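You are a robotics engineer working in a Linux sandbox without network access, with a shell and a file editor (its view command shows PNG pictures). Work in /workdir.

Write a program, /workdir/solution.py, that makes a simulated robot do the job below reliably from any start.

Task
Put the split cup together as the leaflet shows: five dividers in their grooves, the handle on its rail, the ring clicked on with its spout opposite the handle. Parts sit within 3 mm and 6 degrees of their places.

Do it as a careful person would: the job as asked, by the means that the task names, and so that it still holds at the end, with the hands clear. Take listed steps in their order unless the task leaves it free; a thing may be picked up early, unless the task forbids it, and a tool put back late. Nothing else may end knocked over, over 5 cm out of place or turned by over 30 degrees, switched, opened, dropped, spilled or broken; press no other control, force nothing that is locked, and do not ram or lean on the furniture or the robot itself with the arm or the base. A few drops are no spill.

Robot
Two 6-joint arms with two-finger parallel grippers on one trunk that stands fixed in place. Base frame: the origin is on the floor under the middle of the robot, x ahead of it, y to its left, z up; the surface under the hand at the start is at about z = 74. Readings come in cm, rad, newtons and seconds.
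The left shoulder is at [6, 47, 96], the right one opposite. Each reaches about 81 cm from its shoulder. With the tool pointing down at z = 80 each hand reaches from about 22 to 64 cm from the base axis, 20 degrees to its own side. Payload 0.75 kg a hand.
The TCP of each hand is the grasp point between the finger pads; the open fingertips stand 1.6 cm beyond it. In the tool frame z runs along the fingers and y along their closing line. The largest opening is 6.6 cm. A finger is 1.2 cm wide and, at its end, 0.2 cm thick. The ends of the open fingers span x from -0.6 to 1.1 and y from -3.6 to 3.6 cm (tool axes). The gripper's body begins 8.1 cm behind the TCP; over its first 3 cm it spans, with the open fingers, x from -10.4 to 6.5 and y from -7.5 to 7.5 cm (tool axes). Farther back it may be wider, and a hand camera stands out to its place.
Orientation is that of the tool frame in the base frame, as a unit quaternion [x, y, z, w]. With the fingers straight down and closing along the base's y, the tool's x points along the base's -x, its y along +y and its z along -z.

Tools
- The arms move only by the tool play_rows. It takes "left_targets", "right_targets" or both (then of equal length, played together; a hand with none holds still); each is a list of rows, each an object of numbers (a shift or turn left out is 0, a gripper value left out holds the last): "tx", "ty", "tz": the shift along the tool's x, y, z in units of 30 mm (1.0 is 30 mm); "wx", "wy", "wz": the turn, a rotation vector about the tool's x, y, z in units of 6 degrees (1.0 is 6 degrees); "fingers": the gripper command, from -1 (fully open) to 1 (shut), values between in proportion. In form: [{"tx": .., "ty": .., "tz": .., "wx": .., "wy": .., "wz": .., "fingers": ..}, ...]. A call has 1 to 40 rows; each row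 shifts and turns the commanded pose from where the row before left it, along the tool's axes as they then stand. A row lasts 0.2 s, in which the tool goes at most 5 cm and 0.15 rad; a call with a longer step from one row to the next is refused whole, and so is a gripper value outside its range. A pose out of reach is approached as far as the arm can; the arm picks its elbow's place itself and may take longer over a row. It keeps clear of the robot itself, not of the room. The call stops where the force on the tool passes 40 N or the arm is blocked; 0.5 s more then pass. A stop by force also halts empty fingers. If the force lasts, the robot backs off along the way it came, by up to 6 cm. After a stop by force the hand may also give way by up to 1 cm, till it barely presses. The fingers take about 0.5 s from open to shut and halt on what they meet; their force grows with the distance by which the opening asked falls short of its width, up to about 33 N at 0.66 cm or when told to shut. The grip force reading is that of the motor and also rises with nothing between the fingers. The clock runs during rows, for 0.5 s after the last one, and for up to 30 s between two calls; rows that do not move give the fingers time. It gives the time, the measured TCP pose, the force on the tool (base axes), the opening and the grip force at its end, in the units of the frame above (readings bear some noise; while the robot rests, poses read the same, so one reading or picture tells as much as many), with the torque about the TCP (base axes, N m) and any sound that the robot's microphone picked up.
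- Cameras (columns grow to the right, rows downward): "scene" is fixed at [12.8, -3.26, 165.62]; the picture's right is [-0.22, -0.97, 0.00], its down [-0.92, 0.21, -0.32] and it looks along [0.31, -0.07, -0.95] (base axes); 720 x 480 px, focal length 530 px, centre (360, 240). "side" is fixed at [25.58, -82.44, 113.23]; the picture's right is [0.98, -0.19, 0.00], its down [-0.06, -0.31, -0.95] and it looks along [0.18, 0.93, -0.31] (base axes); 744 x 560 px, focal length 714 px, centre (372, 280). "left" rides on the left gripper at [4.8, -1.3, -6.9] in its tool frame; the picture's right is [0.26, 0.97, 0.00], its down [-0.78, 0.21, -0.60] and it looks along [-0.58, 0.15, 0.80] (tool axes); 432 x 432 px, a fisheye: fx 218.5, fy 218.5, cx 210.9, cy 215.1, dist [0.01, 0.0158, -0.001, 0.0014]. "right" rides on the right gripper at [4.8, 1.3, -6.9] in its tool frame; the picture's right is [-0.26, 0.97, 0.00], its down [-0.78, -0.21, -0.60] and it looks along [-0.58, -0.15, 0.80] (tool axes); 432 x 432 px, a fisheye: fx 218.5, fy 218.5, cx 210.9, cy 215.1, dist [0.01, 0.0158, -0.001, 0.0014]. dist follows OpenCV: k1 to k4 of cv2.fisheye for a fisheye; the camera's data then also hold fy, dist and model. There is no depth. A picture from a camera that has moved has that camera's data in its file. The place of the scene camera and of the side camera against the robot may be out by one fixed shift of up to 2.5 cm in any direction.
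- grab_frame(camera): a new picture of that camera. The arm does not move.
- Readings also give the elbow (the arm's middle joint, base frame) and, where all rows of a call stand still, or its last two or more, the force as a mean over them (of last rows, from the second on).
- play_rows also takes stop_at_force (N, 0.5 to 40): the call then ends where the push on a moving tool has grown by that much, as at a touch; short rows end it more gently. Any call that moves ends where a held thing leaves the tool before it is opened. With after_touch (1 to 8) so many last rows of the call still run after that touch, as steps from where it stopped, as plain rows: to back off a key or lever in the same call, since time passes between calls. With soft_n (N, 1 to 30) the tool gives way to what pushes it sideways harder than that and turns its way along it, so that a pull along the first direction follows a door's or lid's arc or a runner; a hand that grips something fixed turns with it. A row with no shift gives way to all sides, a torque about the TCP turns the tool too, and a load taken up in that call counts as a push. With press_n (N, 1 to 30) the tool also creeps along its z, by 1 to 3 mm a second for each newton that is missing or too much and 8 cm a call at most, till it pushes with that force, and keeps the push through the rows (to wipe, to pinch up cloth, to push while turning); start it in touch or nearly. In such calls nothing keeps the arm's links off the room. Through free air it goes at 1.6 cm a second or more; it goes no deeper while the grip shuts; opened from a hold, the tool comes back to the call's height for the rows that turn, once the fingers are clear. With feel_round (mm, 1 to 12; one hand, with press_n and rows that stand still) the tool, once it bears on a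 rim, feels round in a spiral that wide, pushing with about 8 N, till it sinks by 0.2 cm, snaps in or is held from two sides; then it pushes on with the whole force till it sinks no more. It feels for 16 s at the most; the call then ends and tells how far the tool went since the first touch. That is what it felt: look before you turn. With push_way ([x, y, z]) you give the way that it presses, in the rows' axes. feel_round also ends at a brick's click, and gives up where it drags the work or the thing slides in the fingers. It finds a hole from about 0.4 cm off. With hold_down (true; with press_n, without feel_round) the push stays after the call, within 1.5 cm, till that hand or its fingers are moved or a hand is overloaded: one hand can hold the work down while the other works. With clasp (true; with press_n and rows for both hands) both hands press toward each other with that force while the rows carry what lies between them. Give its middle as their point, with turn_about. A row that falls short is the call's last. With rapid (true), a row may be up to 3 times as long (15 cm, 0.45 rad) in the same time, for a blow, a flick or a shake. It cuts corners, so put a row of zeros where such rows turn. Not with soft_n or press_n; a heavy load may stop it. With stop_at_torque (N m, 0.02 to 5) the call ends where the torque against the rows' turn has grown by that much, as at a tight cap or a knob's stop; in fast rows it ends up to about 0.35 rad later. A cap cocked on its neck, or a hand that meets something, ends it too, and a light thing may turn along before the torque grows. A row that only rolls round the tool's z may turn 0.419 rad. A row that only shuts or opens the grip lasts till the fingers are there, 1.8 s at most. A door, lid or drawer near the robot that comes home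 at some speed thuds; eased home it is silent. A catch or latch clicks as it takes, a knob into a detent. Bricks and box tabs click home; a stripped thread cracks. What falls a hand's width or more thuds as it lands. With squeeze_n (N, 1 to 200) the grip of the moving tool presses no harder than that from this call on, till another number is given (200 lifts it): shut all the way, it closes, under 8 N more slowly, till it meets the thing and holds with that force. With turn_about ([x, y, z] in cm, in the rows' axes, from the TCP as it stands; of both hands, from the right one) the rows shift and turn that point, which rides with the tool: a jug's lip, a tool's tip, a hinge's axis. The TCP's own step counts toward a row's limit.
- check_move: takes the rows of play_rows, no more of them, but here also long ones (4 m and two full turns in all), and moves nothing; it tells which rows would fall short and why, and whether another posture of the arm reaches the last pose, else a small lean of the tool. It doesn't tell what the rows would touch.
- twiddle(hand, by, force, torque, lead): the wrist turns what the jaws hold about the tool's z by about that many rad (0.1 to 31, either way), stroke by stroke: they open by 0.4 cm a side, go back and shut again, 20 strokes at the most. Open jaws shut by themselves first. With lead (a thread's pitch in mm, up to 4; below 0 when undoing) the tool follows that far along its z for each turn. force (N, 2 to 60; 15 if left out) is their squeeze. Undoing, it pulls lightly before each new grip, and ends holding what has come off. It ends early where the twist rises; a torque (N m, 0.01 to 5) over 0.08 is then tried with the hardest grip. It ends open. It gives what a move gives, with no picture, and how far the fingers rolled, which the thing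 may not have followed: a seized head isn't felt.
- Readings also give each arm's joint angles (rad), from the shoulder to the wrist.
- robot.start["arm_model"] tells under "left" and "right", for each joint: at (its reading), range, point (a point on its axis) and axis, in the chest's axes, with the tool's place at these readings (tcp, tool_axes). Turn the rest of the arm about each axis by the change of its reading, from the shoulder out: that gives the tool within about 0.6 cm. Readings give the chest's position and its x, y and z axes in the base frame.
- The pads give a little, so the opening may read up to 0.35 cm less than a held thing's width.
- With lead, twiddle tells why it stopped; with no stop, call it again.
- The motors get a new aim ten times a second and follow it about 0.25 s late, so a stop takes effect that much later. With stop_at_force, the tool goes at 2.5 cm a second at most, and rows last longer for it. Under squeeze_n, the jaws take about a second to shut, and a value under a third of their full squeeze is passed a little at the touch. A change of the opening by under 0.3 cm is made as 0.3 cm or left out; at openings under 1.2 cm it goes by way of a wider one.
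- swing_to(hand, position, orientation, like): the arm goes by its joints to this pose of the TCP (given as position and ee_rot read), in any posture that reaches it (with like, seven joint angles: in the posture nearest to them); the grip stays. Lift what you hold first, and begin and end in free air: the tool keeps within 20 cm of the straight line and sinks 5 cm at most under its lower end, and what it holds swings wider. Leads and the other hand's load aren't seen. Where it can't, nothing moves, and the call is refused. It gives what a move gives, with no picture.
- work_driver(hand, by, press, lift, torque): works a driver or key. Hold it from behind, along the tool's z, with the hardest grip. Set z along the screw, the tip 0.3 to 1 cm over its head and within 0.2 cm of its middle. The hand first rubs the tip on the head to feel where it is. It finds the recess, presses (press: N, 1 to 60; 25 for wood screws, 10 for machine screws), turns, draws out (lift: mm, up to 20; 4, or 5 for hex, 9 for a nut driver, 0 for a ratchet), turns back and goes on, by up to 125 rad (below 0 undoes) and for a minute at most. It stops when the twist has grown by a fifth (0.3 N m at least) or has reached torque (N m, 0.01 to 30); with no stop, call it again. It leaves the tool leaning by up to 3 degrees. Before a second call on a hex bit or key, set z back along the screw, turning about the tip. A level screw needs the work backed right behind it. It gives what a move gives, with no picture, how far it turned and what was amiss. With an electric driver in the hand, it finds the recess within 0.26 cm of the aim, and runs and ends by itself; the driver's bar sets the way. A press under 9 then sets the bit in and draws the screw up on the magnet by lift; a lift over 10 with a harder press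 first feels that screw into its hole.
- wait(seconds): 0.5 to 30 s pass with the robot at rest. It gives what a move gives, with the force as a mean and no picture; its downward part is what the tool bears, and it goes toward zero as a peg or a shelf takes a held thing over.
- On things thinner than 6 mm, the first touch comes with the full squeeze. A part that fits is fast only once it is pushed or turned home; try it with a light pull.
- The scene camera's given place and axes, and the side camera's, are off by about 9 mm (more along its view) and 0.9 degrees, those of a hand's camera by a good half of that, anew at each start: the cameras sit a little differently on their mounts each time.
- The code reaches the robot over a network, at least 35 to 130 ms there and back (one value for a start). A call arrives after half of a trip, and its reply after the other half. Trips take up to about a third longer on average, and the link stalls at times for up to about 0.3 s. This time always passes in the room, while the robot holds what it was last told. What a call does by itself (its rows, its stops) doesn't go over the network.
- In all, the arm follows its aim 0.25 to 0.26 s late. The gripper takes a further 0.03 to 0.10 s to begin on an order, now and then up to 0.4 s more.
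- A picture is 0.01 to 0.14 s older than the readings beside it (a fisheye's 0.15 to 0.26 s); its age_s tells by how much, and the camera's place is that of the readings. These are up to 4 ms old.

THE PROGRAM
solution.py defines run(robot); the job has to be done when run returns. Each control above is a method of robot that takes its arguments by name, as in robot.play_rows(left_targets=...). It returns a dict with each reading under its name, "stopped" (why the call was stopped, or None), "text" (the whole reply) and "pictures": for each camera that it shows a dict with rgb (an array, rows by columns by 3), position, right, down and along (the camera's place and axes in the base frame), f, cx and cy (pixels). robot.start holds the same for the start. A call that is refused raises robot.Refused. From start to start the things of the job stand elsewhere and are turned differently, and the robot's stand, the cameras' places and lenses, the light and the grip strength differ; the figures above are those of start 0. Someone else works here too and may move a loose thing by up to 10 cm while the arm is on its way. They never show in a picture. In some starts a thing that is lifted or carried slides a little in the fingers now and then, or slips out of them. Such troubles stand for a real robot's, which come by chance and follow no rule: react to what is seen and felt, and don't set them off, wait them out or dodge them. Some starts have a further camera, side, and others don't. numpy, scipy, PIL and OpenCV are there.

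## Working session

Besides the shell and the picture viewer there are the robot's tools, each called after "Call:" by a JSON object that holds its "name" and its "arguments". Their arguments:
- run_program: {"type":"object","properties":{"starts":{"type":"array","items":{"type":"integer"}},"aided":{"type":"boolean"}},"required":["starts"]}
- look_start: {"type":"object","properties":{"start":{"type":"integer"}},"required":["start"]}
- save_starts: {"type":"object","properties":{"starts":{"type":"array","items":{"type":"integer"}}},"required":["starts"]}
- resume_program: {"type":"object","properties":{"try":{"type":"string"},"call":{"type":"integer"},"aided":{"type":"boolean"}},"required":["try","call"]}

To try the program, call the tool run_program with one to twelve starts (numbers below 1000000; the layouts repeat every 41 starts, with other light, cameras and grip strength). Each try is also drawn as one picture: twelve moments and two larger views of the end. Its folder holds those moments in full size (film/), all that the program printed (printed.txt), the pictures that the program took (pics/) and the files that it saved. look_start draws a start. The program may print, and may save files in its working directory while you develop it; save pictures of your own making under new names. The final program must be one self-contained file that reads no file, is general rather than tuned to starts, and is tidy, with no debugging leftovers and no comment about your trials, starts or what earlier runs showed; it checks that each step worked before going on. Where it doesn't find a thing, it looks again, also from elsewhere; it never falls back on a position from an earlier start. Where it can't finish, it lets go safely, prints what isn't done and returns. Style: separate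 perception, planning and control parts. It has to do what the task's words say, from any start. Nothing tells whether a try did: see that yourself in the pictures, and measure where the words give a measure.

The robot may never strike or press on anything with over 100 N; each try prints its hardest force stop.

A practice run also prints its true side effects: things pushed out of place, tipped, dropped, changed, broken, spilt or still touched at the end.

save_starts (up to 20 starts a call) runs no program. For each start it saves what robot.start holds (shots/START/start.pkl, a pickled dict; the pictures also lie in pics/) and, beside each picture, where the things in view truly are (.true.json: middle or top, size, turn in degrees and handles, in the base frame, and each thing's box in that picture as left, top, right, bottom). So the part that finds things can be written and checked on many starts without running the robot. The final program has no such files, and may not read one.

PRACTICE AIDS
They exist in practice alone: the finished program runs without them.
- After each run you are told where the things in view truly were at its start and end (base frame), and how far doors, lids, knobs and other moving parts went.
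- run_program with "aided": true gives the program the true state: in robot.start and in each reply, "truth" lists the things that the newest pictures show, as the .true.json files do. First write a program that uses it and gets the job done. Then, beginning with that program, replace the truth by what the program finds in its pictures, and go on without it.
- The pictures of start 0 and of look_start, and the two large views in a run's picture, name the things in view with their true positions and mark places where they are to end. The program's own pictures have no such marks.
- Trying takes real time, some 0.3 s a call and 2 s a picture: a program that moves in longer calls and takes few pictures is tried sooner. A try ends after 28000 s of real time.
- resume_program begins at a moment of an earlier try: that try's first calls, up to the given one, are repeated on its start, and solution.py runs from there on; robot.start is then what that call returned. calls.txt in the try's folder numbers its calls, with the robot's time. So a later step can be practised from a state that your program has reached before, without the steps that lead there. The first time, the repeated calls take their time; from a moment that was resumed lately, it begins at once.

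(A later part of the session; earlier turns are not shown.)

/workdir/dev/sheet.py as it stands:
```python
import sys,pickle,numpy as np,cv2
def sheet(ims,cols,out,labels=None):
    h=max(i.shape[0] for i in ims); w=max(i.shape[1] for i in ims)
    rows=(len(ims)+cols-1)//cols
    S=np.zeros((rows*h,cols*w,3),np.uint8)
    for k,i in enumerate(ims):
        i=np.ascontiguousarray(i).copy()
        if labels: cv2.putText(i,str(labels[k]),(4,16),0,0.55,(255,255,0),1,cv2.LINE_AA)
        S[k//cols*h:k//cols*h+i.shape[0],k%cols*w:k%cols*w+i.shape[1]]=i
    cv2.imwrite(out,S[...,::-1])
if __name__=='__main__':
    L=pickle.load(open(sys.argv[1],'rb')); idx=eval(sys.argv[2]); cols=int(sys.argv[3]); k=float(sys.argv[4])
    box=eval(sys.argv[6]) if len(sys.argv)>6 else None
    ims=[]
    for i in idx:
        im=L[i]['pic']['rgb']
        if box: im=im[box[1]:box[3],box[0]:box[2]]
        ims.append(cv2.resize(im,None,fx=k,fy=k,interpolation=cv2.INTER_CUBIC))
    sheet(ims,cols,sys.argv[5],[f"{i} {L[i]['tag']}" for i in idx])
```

View /workdir/view/a.png

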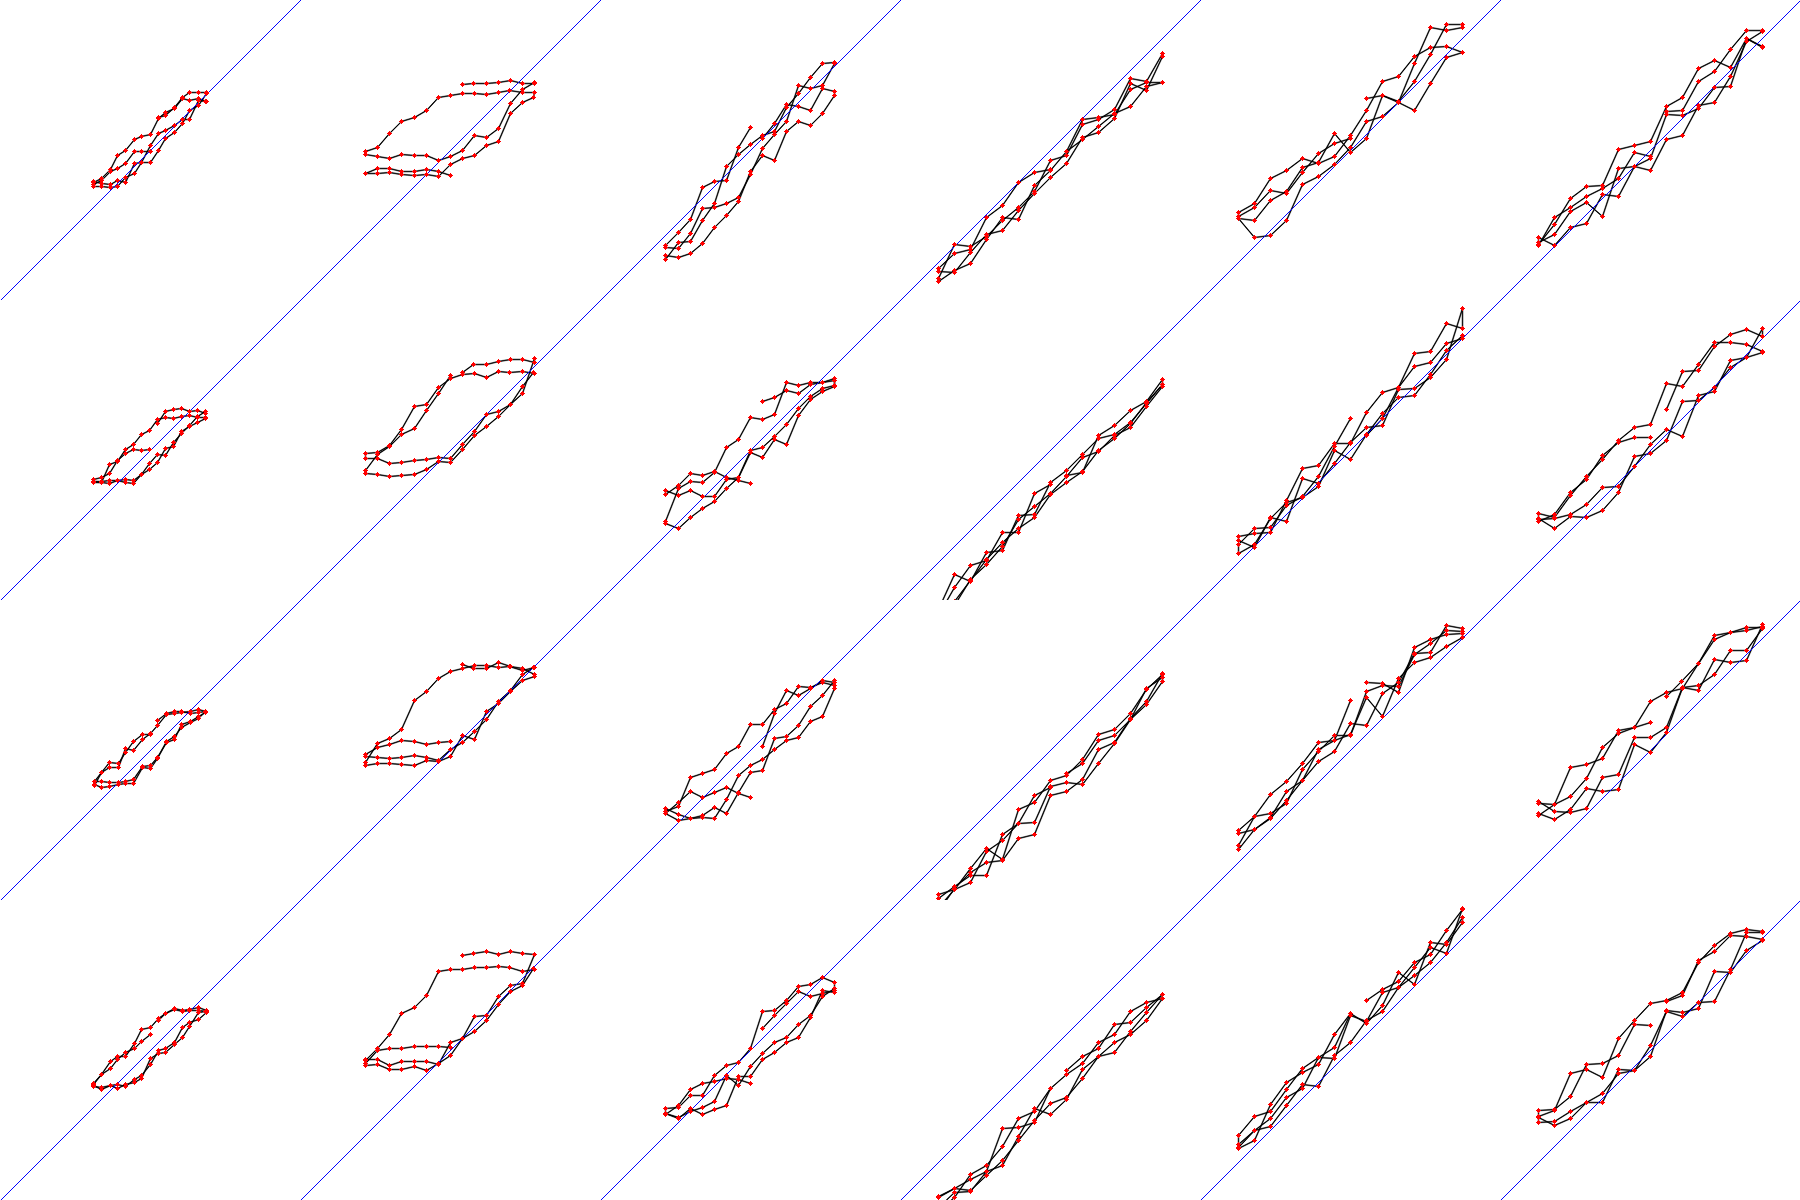

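```bash
mkdir -p /workdir/src; cd /workdir/src; cat > 00_geometry.py <<'E'
"""Puts the split cup together: five dividers, then the handle, then the spout ring.

Every part is located by fitting its known shape to the outlines in the hand cameras' pictures.
The same fits calibrate the arms as the job goes on.  Lengths are in cm, angles in rad.
"""
import itertools
from dataclasses import dataclass

import cv2
import numpy as np
from scipy.optimize import least_squares
from scipy.spatial import ConvexHull
from scipy.spatial.transform import Rotation

# ======================================================================================
# Geometry
# ======================================================================================

DEG = np.pi / 180
X, Y, Z = np.eye(3)


def frame(rotation=None, position=(0, 0, 0)):
    """A 4 x 4 pose."""
    pose = np.eye(4)
    if rotation is not None:
        pose[:3, :3] = rotation
    pose[:3, 3] = position
    return pose


def shift(x=0.0, y=0.0, z=0.0):
    return frame(None, (x, y, z))


def turn(axis, angle):
    return frame(Rotation.from_rotvec(axis * angle).as_matrix())


def upright(x, y, z, yaw):
    return shift(x, y, z) @ turn(Z, yaw)


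def inverse(pose):
    return frame(pose[:3, :3].T, -pose[:3, :3].T @ pose[:3, 3])


def apply(pose, points):
    return np.asarray(points, float) @ pose[:3, :3].T + pose[:3, 3]


def from_twist(twist):
    """A pose from a shift and a rotation vector."""
    return frame(Rotation.from_rotvec(twist[3:]).as_matrix(), twist[:3])


def to_twist(pose):
    return np.r_[pose[:3, 3], Rotation.from_matrix(pose[:3, :3]).as_rotvec()]


def yaw_of(pose):
    return np.arctan2(pose[1, 0], pose[0, 0])


def lean_of(pose):
    return np.arccos(np.clip(pose[2, 2], -1, 1))


def wrap(angle):
    return (angle + np.pi) % (2 * np.pi) - np.pi


def norm(vectors):
    return np.linalg.norm(vectors, axis=-1)


def unit(vectors):
    return vectors / np.maximum(norm(vectors), 1e-9)[..., None]


def soft_step(value, middle, width):
    """Rises from 0 to 1 round the middle; a negative width makes it fall."""
    return 0.5 + 0.5 * np.tanh((value - middle) / width)


class Convex:
    """A convex solid, given by its corners."""

    def __init__(self, corners):
        self.corners = np.asarray(corners, float)
        faces = ConvexHull(self.corners).equations
        self.planes = faces[np.unique(faces.round(4) + 0.0, axis=0, return_index=True)[1]]

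    def depth(self, origin, rays):
        """How far each ray runs before it enters the solid; infinite if it misses."""
        slope = rays @ self.planes[:, :3].T
        slope[np.abs(slope) < 1e-9] = 1e-9
        run = -(self.planes[:, :3] @ origin + self.planes[:, 3]) / slope
        enter = np.where(slope < 0, run, 0).max(-1).clip(0)
        leave = np.where(slope > 0, run, np.inf).min(-1)
        return np.where(enter < leave, enter, np.inf)

    def edges(self, spacing):
        """Points along the edges, and the edges' directions there."""
        on_face = np.abs(self.corners @ self.planes[:, :3].T + self.planes[:, 3]) < 1e-3
        points, tangents = [], []
        for i, j in itertools.combinations(range(len(self.corners)), 2):
            if (on_face[i] & on_face[j]).sum() >= 2:
                span = self.corners[j] - self.corners[i]
                count = max(1, round(norm(span) / spacing))
                points.append(self.corners[i] + np.outer((np.arange(count) + 0.5) / count, span))
                tangents.append(np.tile(unit(span), (count, 1)))
        return np.vstack(points), np.vstack(tangents)


def box(xs, ys, zs):
    return Convex(list(itertools.product(xs, ys, zs)))


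def circle(radius, height, spacing):
    """Points of a level circle, and its directions there."""
    angles = np.linspace(0, 2 * np.pi, round(2 * np.pi * radius / spacing), endpoint=False)
    cos, sin = np.cos(angles), np.sin(angles)
    return np.c_[radius * cos, radius * sin, np.full_like(cos, height)], np.c_[-sin, cos, 0 * cos]


class Tube:
    """An upright hollow cylinder round the z axis."""

    def __init__(self, inner, outer, bottom, top):
        self.inner, self.outer, self.bottom, self.top = inner, outer, bottom, top
        self.corners = np.vstack([circle(outer, z, 2.0)[0] for z in (bottom, top)])

    def depth(self, origin, rays):
        flat = np.maximum((rays[..., :2] ** 2).sum(-1), 1e-12)
        nearest = -(rays[..., :2] @ origin[:2]) / flat
        miss = origin[:2] @ origin[:2] - flat * nearest ** 2
        outer, inner = (np.sqrt(np.maximum(r * r - miss, 0) / flat) for r in (self.outer, self.inner))
        rise = np.where(np.abs(rays[..., 2]) < 1e-9, 1e-9, rays[..., 2])
        ends = (self.bottom - origin[2]) / rise, (self.top - origin[2]) / rise
        enter = np.maximum(np.minimum(*ends), nearest - outer).clip(0)
        leave = np.minimum(np.maximum(*ends), nearest + outer)
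        enter = np.where(np.abs(enter - nearest) < inner, nearest + inner, enter)
        return np.where(enter < leave, enter, np.inf)

    def edges(self, spacing):
        rims = [circle(r, z, spacing) for r in (self.inner, self.outer) if r for z in (self.bottom, self.top)]
        return np.vstack([rim[0] for rim in rims]), np.vstack([rim[1] for rim in rims])


class Shape:
    """A rigid thing of one colour, made of solids.  Fits turn it about its pivot."""

    def __init__(self, colour, solids, pivot=(0, 0, 0), spacing=0.25):
        self.colour, self.solids, self.pivot = colour, solids, np.asarray(pivot, float)
        self.corners = np.vstack([solid.corners for solid in solids])
        edges = [solid.edges(spacing) for solid in solids]
        self.points, self.tangents = (np.vstack(column) for column in zip(*edges))

    def depth(self, pose, rays):
        """Depth along rays from the origin of the frame in which the shape has this pose."""
        origin, local = inverse(pose)[:3, 3], rays @ pose[:3, :3]
        return np.min([solid.depth(origin, local) for solid in self.solids], axis=0)


E
cat > 20_perception.py <<'E'
# ======================================================================================
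# Perception
# ======================================================================================

WOOD_TINT = np.array([0.22, -0.36])     # log(red / green), log(blue / green) of the table top
BLACK_LEVEL = 12.0


def tint_of(rgb):
    logs = np.log(rgb + BLACK_LEVEL)
    return np.stack([logs[..., 0] - logs[..., 1], logs[..., 2] - logs[..., 1]], -1)


class Picture:
    """A camera picture with its lens, its colours balanced so that the table looks standard."""

    def __init__(self, data, pose, gains=(1, 1, 1)):
        self.pose = pose
        self.focal, self.centre = np.array([data["f"], data.get("fy", data["f"])]), np.array([data["cx"], data["cy"]])
        self.fisheye = np.asarray(data["dist"], float) if data.get("model") == "fisheye" else None
        self.rgb = cv2.GaussianBlur(data["rgb"] * np.float32(gains), (0, 0), 0.6)
        self.blockers = []              # (shape, pose in the camera's frame) of what hides things
        self._maps = {}

    def _stretch(self, angle):
        return np.polyval(np.r_[self.fisheye[::-1], 1], angle * angle)

    def project(self, points):
        """Pixels of points given in the camera's frame."""
        if self.fisheye is None:
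            return points[..., :2] / np.maximum(points[..., 2:], 1e-3) * self.focal + self.centre
        radius = norm(points[..., :2]) + 1e-9
        angle = np.arctan2(radius, points[..., 2])
        return points[..., :2] * (angle * self._stretch(angle) / radius)[..., None] * self.focal + self.centre

    def rays(self, pixels):
        flat = (pixels - self.centre) / self.focal
        if self.fisheye is None:
            return unit(np.concatenate([flat, np.ones_like(flat[..., :1])], -1))
        angle = radius = norm(flat) + 1e-9
        for _ in range(8):
            angle = radius / self._stretch(angle)
        return np.concatenate([flat * (np.sin(angle) / radius)[..., None], np.cos(angle)[..., None]], -1)

    def on_level(self, pixels, height):
        """Where the pixels' rays meet a level plane, in the base frame."""
        rays, origin = self.rays(pixels) @ self.pose[:3, :3].T, self.pose[:3, 3]
        return origin + rays * ((height - origin[2]) / np.minimum(rays[..., 2:], -0.05))

    def inside(self, pixels, margin=4):
        size = np.array(self.rgb.shape[1::-1])
        within = ((pixels > margin) & (pixels < size - 1 - margin)).all(-1)
        if self.fisheye is not None:
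            within &= norm((pixels - self.centre) / self.focal) < 1.07
        return within

    def nearest_blocker(self, rays):
        depths = [shape.depth(pose, rays) for shape, pose in self.blockers]
        return np.min(depths + [np.full(rays.shape[:-1], np.inf)], axis=0)

    def pixel_grid(self, step):
        height, width = self.rgb.shape[:2]
        return np.stack(np.meshgrid(np.arange(0, width, step), np.arange(0, height, step)), -1).astype(float)

    def table_gains(self):
        """Channel gains that give the table top its standard colour."""
        pixels = self.pixel_grid(3)
        spots, rgb = self.on_level(pixels, TABLE), self.rgb[::3, ::3]
        chosen = self.inside(pixels) & (np.abs(spots[..., 0] - 42) < 16) & (np.abs(spots[..., 1]) < 45)
        chosen &= (rgb[..., 0] > 0.4 * np.percentile(rgb[..., 0], 85)) & (tint_of(rgb)[..., 1] < -0.15)
        if chosen.sum() < 200:
            return np.ones(3)
        green = 150.0
        standard = (green + BLACK_LEVEL) * np.exp([WOOD_TINT[0], 0, WOOD_TINT[1]]) - BLACK_LEVEL
        return standard / np.median(rgb[chosen], axis=0)

    def likeness(self, colour):
        """For each pixel, from 0 to 1, how much it looks like this colour."""
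        if not self._maps:
            red, blue = np.moveaxis(tint_of(self.rgb), -1, 0)
            light = self.rgb.max(-1)
            lit = soft_step(light, 32, 8)
            self._maps = {
                "teal": soft_step(red, -0.12, -0.15) * soft_step(blue, 0.33, -0.1) * lit,
                "blue": soft_step(blue, 0.16, 0.14) * lit,
                "red": soft_step(red, 0.6, 0.15) * lit,
                "yellow": soft_step(blue, -0.8, -0.2) * soft_step(red, 0.6, -0.1) * lit,
                "white": soft_step(blue, -0.24, 0.06) * soft_step(blue, 0.25, -0.06)
                * soft_step(np.abs(red), 0.25, -0.06) * soft_step(light, 70, 15),
                "wood": soft_step(np.abs(blue - WOOD_TINT[1] + 0.1), 0.27, -0.04)
                * soft_step(np.abs(red - WOOD_TINT[0]), 0.16, -0.04) * soft_step(light, 75, 10),
                "black": soft_step(light, 70, -20),
                "pale": np.log(self.rgb.min(-1) + 40),
            }
        return self._maps[colour]


def sample(image, pixels):
    """The image at fractional pixels, which come as a 2-D array of points."""
    pixels = pixels.astype(np.float32)
    return cv2.remap(image, pixels[..., 0], pixels[..., 1], cv2.INTER_CUBIC, borderMode=cv2.BORDER_REPLICATE)


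@dataclass
class Traces:
    """Points on lines of a shape, as the picture would show them."""
    points: np.ndarray
    pixels: np.ndarray
    normals: np.ndarray

    def __getitem__(self, chosen):
        return Traces(self.points[chosen], self.pixels[chosen], self.normals[chosen])

    def __len__(self):
        return len(self.points)

    def across(self, offsets):
        """Pixels at these distances across each line."""
        return self.pixels[:, None] + np.atleast_2d(offsets)[..., None] * self.normals[:, None]


def trace(picture, shape, pose, points, tangents, margin=3.0):
    """The points of a shape that nothing hides; its pose is given in the camera's frame."""
    spots = apply(pose, points)
    pixels = picture.project(spots)
    along = picture.project(apply(pose, points + 0.01 * tangents)) - pixels
    lines = Traces(points, pixels, unit(along[:, ::-1]) * [1, -1])
    end_on = norm(along) < 0.0012 * picture.focal[0] / norm(spots)
    lines = lines[picture.inside(pixels) & ~end_on & (shape.depth(pose, unit(spots)) > norm(spots) - 0.08)]
    free = picture.nearest_blocker(picture.rays(lines.across([-margin, 0, margin]))).min(1)
    return lines[free > norm(apply(pose, lines.points)) - 0.1]


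def outline(picture, shape, pose, stride=1):
    """The visible outline of a shape, with normals that point out of it."""
    lines = trace(picture, shape, pose, shape.points[::stride], shape.tangents[::stride])
    covered = np.isfinite(shape.depth(pose, picture.rays(lines.across([-2.5, -0.3, 0.3, 2.5]))))
    ahead, behind = ~covered[:, 2:].any(1), ~covered[:, :2].any(1)
    lines.normals[behind] *= -1
    return lines[ahead != behind]


@dataclass
class Cues:
    """For each traced point, places across its line where the picture shows such a line."""
    lines: Traces
    offsets: np.ndarray
    scores: np.ndarray
    noise: float = 1.0


SCAN_STEP = 0.5


def scan_offsets(reach):
    return np.arange(-reach - SCAN_STEP, reach + 1.5 * SCAN_STEP, SCAN_STEP)


def peaks(lines, offsets, response, score, noise=1.0):
    """The local maxima of a response across each line, to a fraction of a pixel."""
    before, here, after = response[:, :-2], response[:, 1:-1], response[:, 2:]
    is_peak = (here > before) & (here >= after)
    fraction = 0.5 * (before - after) / np.minimum(before - 2 * here + after, -1e-9)
    return Cues(lines, offsets[1:-1] + SCAN_STEP * fraction.clip(-1, 1), is_peak * score[:, 1:-1], noise)


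def outline_cues(picture, shape, pose, reach):
    """Places where the shape's colour ends."""
    lines = outline(picture, shape, pose)
    if not len(lines):
        return []
    offsets, likeness = scan_offsets(reach), picture.likeness(shape.colour)
    change = norm(sample(picture.rgb, lines.across(offsets + 0.6)) - sample(picture.rgb, lines.across(offsets - 0.6)))
    ending = sample(likeness, lines.across(offsets - 1.4)) - sample(likeness, lines.across(offsets + 1.8))
    return [peaks(lines, offsets, change, soft_step(ending, 0.25, 0.15) * change / (change + 8))]


@dataclass
class Fit:
    """A shape's pose in the camera's frame, and how well the picture bears it out."""
    pose: np.ndarray
    information: np.ndarray     # inverse covariance of a twist about the pivot, from the picture alone
    support: float              # share of the expected lines that were found
    count: int                  # number of points found


def fit(picture, shape, guess, slack, reach=8.0, cues=outline_cues, prior=None):
    """Moves a shape from a guess till its lines lie on the picture's.

    slack: the standard deviations of the prior pose (the guess, unless given), as a twist about the pivot.
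    """
    pivot, pose = shift(*shape.pivot), guess
    prior = guess if prior is None else prior
    stiffness = np.diag(np.asarray(slack, float) ** -2.0)
    result = Fit(guess, np.zeros((6, 6)), 0.0, 0)
    for stage_reach in [r for r in (reach, reach / 2) if r > 3] + [3.0, 2.0]:
        found = cues(picture, shape, pose, stage_reach)
        if not found:
            return result
        points, pixels, normals = (np.vstack([getattr(c.lines, key) for c in found])
                                   for key in ("points", "pixels", "normals"))
        offsets, scores = np.vstack([c.offsets for c in found]), np.vstack([c.scores for c in found])
        noise = np.concatenate([np.full(len(c.lines), c.noise) for c in found])
        rows = np.arange(len(points))

        def across(trial):
            return ((picture.project(apply(trial, points)) - pixels) * normals).sum(1)

        for spread in np.geomspace(stage_reach * 0.7, max(0.6, stage_reach / 6), 6):
            now = across(pose)
            rating = scores * np.exp(-0.25 * ((offsets - now[:, None]) / spread) ** 2)
            best = rating.argmax(1)
            error = offsets[rows, best] - now
            weight = scores[rows, best] / (1 + (error / spread) ** 2) ** 2 / noise ** 2
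            slope = np.stack([across(pose @ pivot @ from_twist(1e-4 * axis) @ inverse(pivot)) - now
                              for axis in np.eye(6)], 1) / 1e-4
            information = slope.T @ (slope * weight[:, None]) / (2 * spread) ** 2
            pull = slope.T @ (weight * error) / (2 * spread) ** 2
            strain = to_twist(inverse(prior @ pivot) @ pose @ pivot)
            step = np.linalg.solve(information + stiffness, pull - stiffness @ strain)
            pose = pose @ pivot @ from_twist(step) @ inverse(pivot)
        hits = (scores[rows, best] > 0.2) & (np.abs(error) < 1.2)
        result = Fit(pose, information, float(np.average(hits, weights=noise ** -2)), int(hits.sum()))
    return result


E
cd ../dev; cat > build.py <<'E'
import glob,sys
def source(upto='99'):
    return ''.join(open(f).read() for f in sorted(glob.glob('/workdir/src/*.py')) if f.split('/')[-1][:2]<=upto)
if __name__=='__main__':
    s=source().rstrip()+'\n'
    open('/workdir/dev/sol.py','w').write(s)
    if len(sys.argv)>1:
        if sys.argv[1]=='final': open('/workdir/solution.py','w').write(s)
        else: open('/workdir/solution.py','w').write(s+'\n\n'+open('/workdir/dev/'+sys.argv[1]).read())
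E
echo "TABLE = 74.0" > ../src/10_models.py; python3 build.py
cat > viz.py <<'E'
import cv2,numpy as np
from sheet import sheet
import sol
def draw(pic,items,k=3,box=None,cues=None):
    """items: (shape,pose) outlines"""
    im=np.clip(pic.rgb,0,255).astype(np.uint8); im=cv2.resize(im,None,fx=k,fy=k,interpolation=cv2.INTER_CUBIC); allp=[]
    for shape,pose in items:
        for c in (cues or sol.outline_cues)(pic,shape,pose,2.0):
            hit=((c.scores>.2)&(abs(c.offsets)<1.2)).any(1)
            for (x,y),h in zip(c.lines.pixels,hit): cv2.circle(im,(int(((x+.5)*k-.5)*8),int(((y+.5)*k-.5)*8)),8,(255,255,255) if h else (255,0,255),-1,cv2.LINE_AA,3)
            allp.append(c.lines.pixels)
    if box=='auto' or isinstance(box,int):
        c=np.vstack(allp+[np.zeros((0,2))]); c=(c.min(0)+c.max(0))/2 if len(c) else np.array([216,216]); w=box
        x=int(np.clip(c[0],w,pic.rgb.shape[1]-w)); y=int(np.clip(c[1],w,pic.rgb.shape[0]-w)); box=(x-w,y-w,x+w,y+w)
    if box: im=im[box[1]*k:box[3]*k,box[0]*k:box[2]*k]
    return im
E
python3 - <<'E'
import pickle,cv2,numpy as np
from sheet import sheet
L2=pickle.load(open('../runs/005_start0/log.pkl','rb'))
ims=[]
for i in (0,3,19,22):
    im=(255*(L2[i]['pic']['rgb']/255.)**.5).astype(np.uint8)[130:432]; im=cv2.resize(im,None,fx=2,fy=2,interpolation=cv2.INTER_CUBIC); ims.append(im); print(L2[i]['r']['left_finger_gap'],L2[i]['r']['right_finger_gap'])
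sheet(ims,2,'../view/a.png')
print([L2[i]['r']['left_finger_gap'] for i in range(7)],[L2[i]['r']['right_finger_gap'] for i in range(19,26)])
E
```

```text
6.6 6.6
1.7 6.6
6.6 6.6
6.6 1.6
[6.6, 5.0, 3.3, 1.7, 0.0, 3.3, 6.6] [6.6, 5.0, 3.3, 1.6, 0.0, 3.3, 6.6]
```

View /workdir/view/a.png

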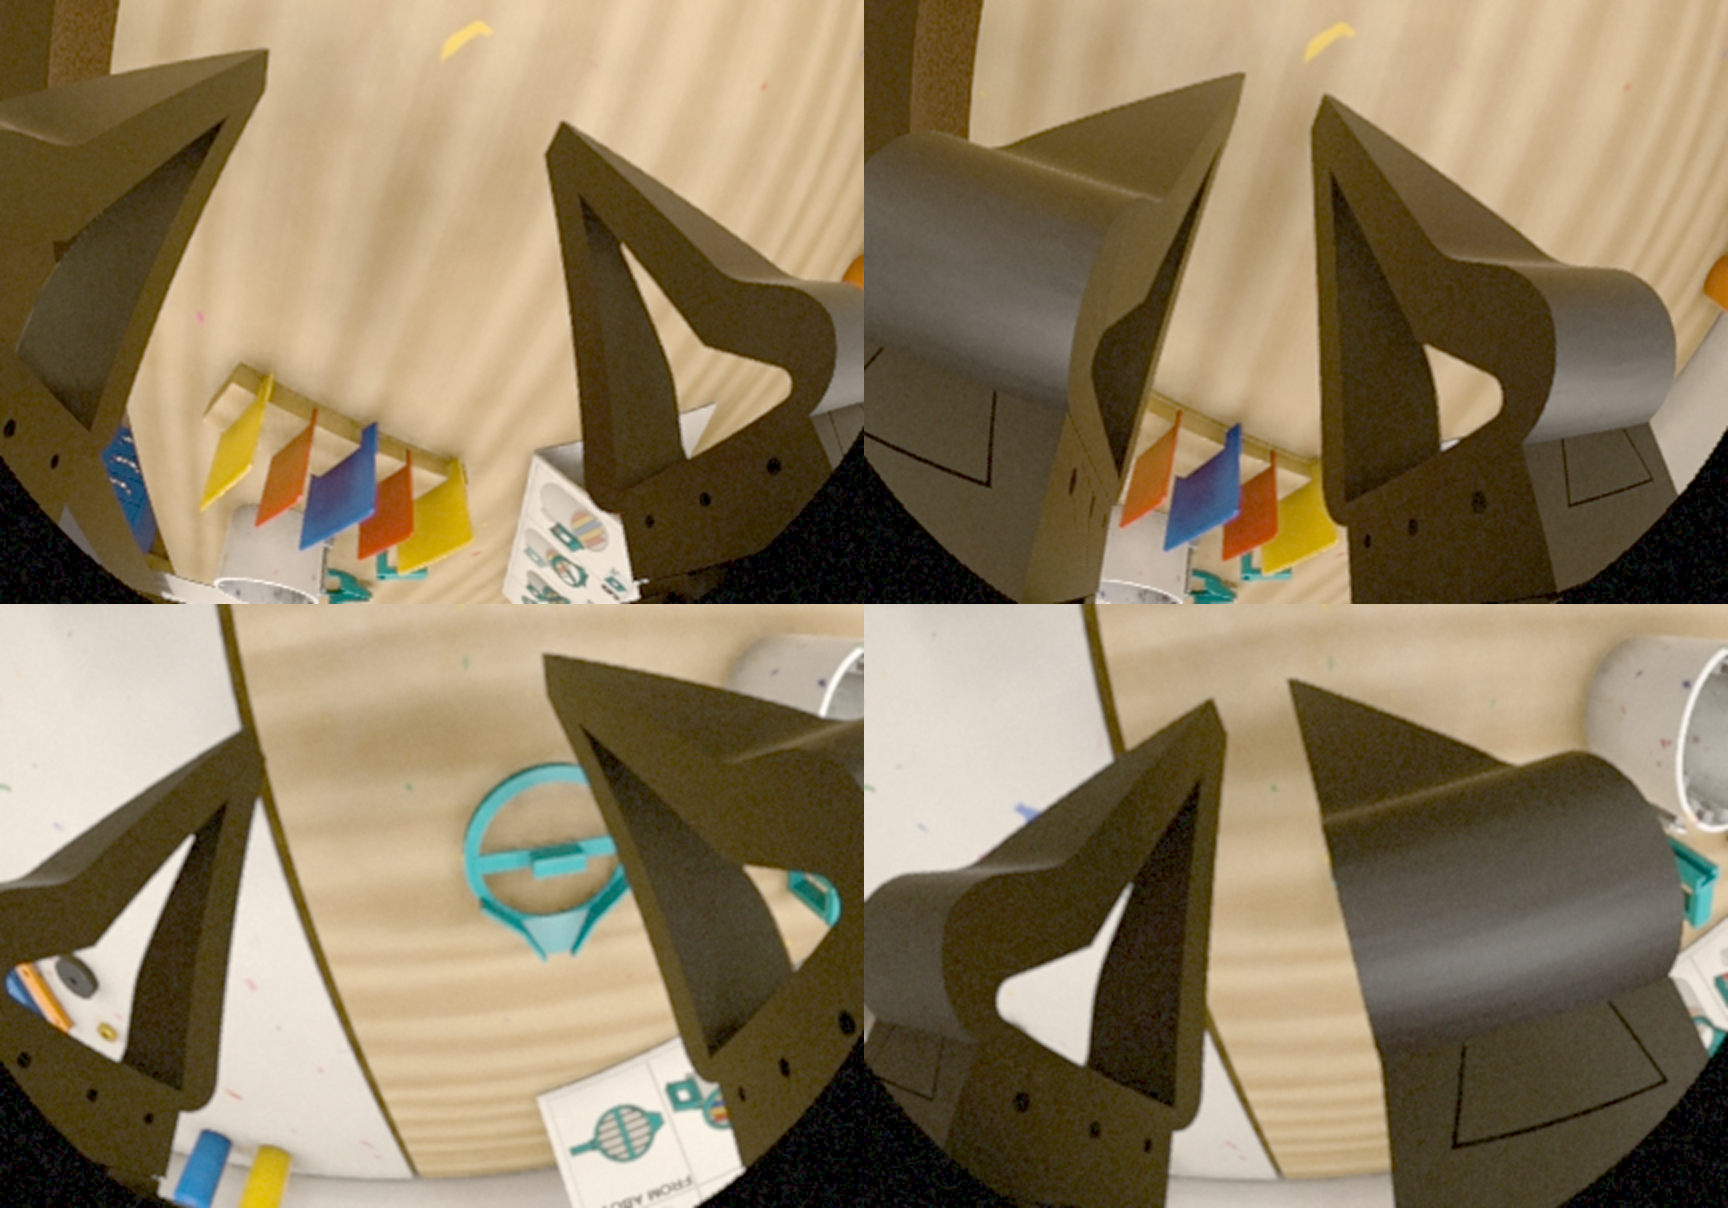

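```bash
cd /workdir; ls; ls src dev runs; cat src/00_geometry.py; cat src/10_models.py
```

```text
dev
pics
runs
shots
solution.py
src
start0
view
dev:
__pycache__
build.py
cm0.pkl
cm16.pkl
cm3.pkl
cm5.pkl
crop.py
cupM.pkl
cupviews.pkl
cupviews2.pkl
geo.py
kin0.py
lib0.py
m1.py
m2.py
m3.py
m4.py
m5.py
m6.py
sheet.py
sol.py
tab.py
viz.py

runs:
003_start0
004_start0
005_start0
006_start0
006_start16
006_start3
006_start5

src:
00_geometry.py
10_models.py
20_perception.py
"""Puts the split cup together: five dividers, then the handle, then the spout ring.

Every part is located by fitting its known shape to the outlines in the hand cameras' pictures.
The same fits calibrate the arms as the job goes on.  Lengths are in cm, angles in rad.
"""
import itertools
from dataclasses import dataclass

import cv2
import numpy as np
from scipy.optimize import least_squares
from scipy.spatial import ConvexHull
from scipy.spatial.transform import Rotation

# ======================================================================================
# Geometry
# ======================================================================================

DEG = np.pi / 180
X, Y, Z = np.eye(3)


def frame(rotation=None, position=(0, 0, 0)):
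    """A 4 x 4 pose."""
    pose = np.eye(4)
    if rotation is not None:
        pose[:3, :3] = rotation
    pose[:3, 3] = position
    return pose


def shift(x=0.0, y=0.0, z=0.0):
    return frame(None, (x, y, z))


def turn(axis, angle):
    return frame(Rotation.from_rotvec(axis * angle).as_matrix())


def upright(x, y, z, yaw):
    return shift(x, y, z) @ turn(Z, yaw)


def inverse(pose):
    return frame(pose[:3, :3].T, -pose[:3, :3].T @ pose[:3, 3])


def apply(pose, points):
    return np.asarray(points, float) @ pose[:3, :3].T + pose[:3, 3]


def from_twist(twist):
    """A pose from a shift and a rotation vector."""
    return frame(Rotation.from_rotvec(twist[3:]).as_matrix(), twist[:3])


def to_twist(pose):
    return np.r_[pose[:3, 3], Rotation.from_matrix(pose[:3, :3]).as_rotvec()]


def yaw_of(pose):
    return np.arctan2(pose[1, 0], pose[0, 0])


def lean_of(pose):
    return np.arccos(np.clip(pose[2, 2], -1, 1))


def wrap(angle):
    return (angle + np.pi) % (2 * np.pi) - np.pi


def norm(vectors):
    return np.linalg.norm(vectors, axis=-1)


def unit(vectors):
    return vectors / np.maximum(norm(vectors), 1e-9)[..., None]


def soft_step(value, middle, width):
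    """Rises from 0 to 1 round the middle; a negative width makes it fall."""
    return 0.5 + 0.5 * np.tanh((value - middle) / width)


class Convex:
    """A convex solid, given by its corners."""

    def __init__(self, corners):
        self.corners = np.asarray(corners, float)
        faces = ConvexHull(self.corners).equations
        self.planes = faces[np.unique(faces.round(4) + 0.0, axis=0, return_index=True)[1]]

    def depth(self, origin, rays):
        """How far each ray runs before it enters the solid; infinite if it misses."""
        slope = rays @ self.planes[:, :3].T
        slope[np.abs(slope) < 1e-9] = 1e-9
        run = -(self.planes[:, :3] @ origin + self.planes[:, 3]) / slope
        enter = np.where(slope < 0, run, 0).max(-1).clip(0)
        leave = np.where(slope > 0, run, np.inf).min(-1)
        return np.where(enter < leave, enter, np.inf)

    def edges(self, spacing):
        """Points along the edges, and the edges' directions there."""
        on_face = np.abs(self.corners @ self.planes[:, :3].T + self.planes[:, 3]) < 1e-3
        points, tangents = [], []
        for i, j in itertools.combinations(range(len(self.corners)), 2):
            if (on_face[i] & on_face[j]).sum() >= 2:
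                span = self.corners[j] - self.corners[i]
                count = max(1, round(norm(span) / spacing))
                points.append(self.corners[i] + np.outer((np.arange(count) + 0.5) / count, span))
                tangents.append(np.tile(unit(span), (count, 1)))
        return np.vstack(points), np.vstack(tangents)


def box(xs, ys, zs):
    return Convex(list(itertools.product(xs, ys, zs)))


def circle(radius, height, spacing):
    """Points of a level circle, and its directions there."""
    angles = np.linspace(0, 2 * np.pi, round(2 * np.pi * radius / spacing), endpoint=False)
    cos, sin = np.cos(angles), np.sin(angles)
    return np.c_[radius * cos, radius * sin, np.full_like(cos, height)], np.c_[-sin, cos, 0 * cos]


class Tube:
    """An upright hollow cylinder round the z axis."""

    def __init__(self, inner, outer, bottom, top):
        self.inner, self.outer, self.bottom, self.top = inner, outer, bottom, top
        self.corners = np.vstack([circle(outer, z, 2.0)[0] for z in (bottom, top)])

    def depth(self, origin, rays):
        flat = np.maximum((rays[..., :2] ** 2).sum(-1), 1e-12)
        nearest = -(rays[..., :2] @ origin[:2]) / flat
        miss = origin[:2] @ origin[:2] - flat * nearest ** 2
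        outer, inner = (np.sqrt(np.maximum(r * r - miss, 0) / flat) for r in (self.outer, self.inner))
        rise = np.where(np.abs(rays[..., 2]) < 1e-9, 1e-9, rays[..., 2])
        ends = (self.bottom - origin[2]) / rise, (self.top - origin[2]) / rise
        enter = np.maximum(np.minimum(*ends), nearest - outer).clip(0)
        leave = np.minimum(np.maximum(*ends), nearest + outer)
        enter = np.where(np.abs(enter - nearest) < inner, nearest + inner, enter)
        return np.where(enter < leave, enter, np.inf)

    def edges(self, spacing):
        rims = [circle(r, z, spacing) for r in (self.inner, self.outer) if r for z in (self.bottom, self.top)]
        return np.vstack([rim[0] for rim in rims]), np.vstack([rim[1] for rim in rims])


class Shape:
    """A rigid thing of one colour, made of solids.  Fits turn it about its pivot."""

    def __init__(self, colour, solids, pivot=(0, 0, 0), spacing=0.25):
        self.colour, self.solids, self.pivot = colour, solids, np.asarray(pivot, float)
        self.corners = np.vstack([solid.corners for solid in solids])
        edges = [solid.edges(spacing) for solid in solids]
        self.points, self.tangents = (np.vstack(column) for column in zip(*edges))

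    def depth(self, pose, rays):
        """Depth along rays from the origin of the frame in which the shape has this pose."""
        origin, local = inverse(pose)[:3, 3], rays @ pose[:3, :3]
        return np.min([solid.depth(origin, local) for solid in self.solids], axis=0)


TABLE = 74.0
```

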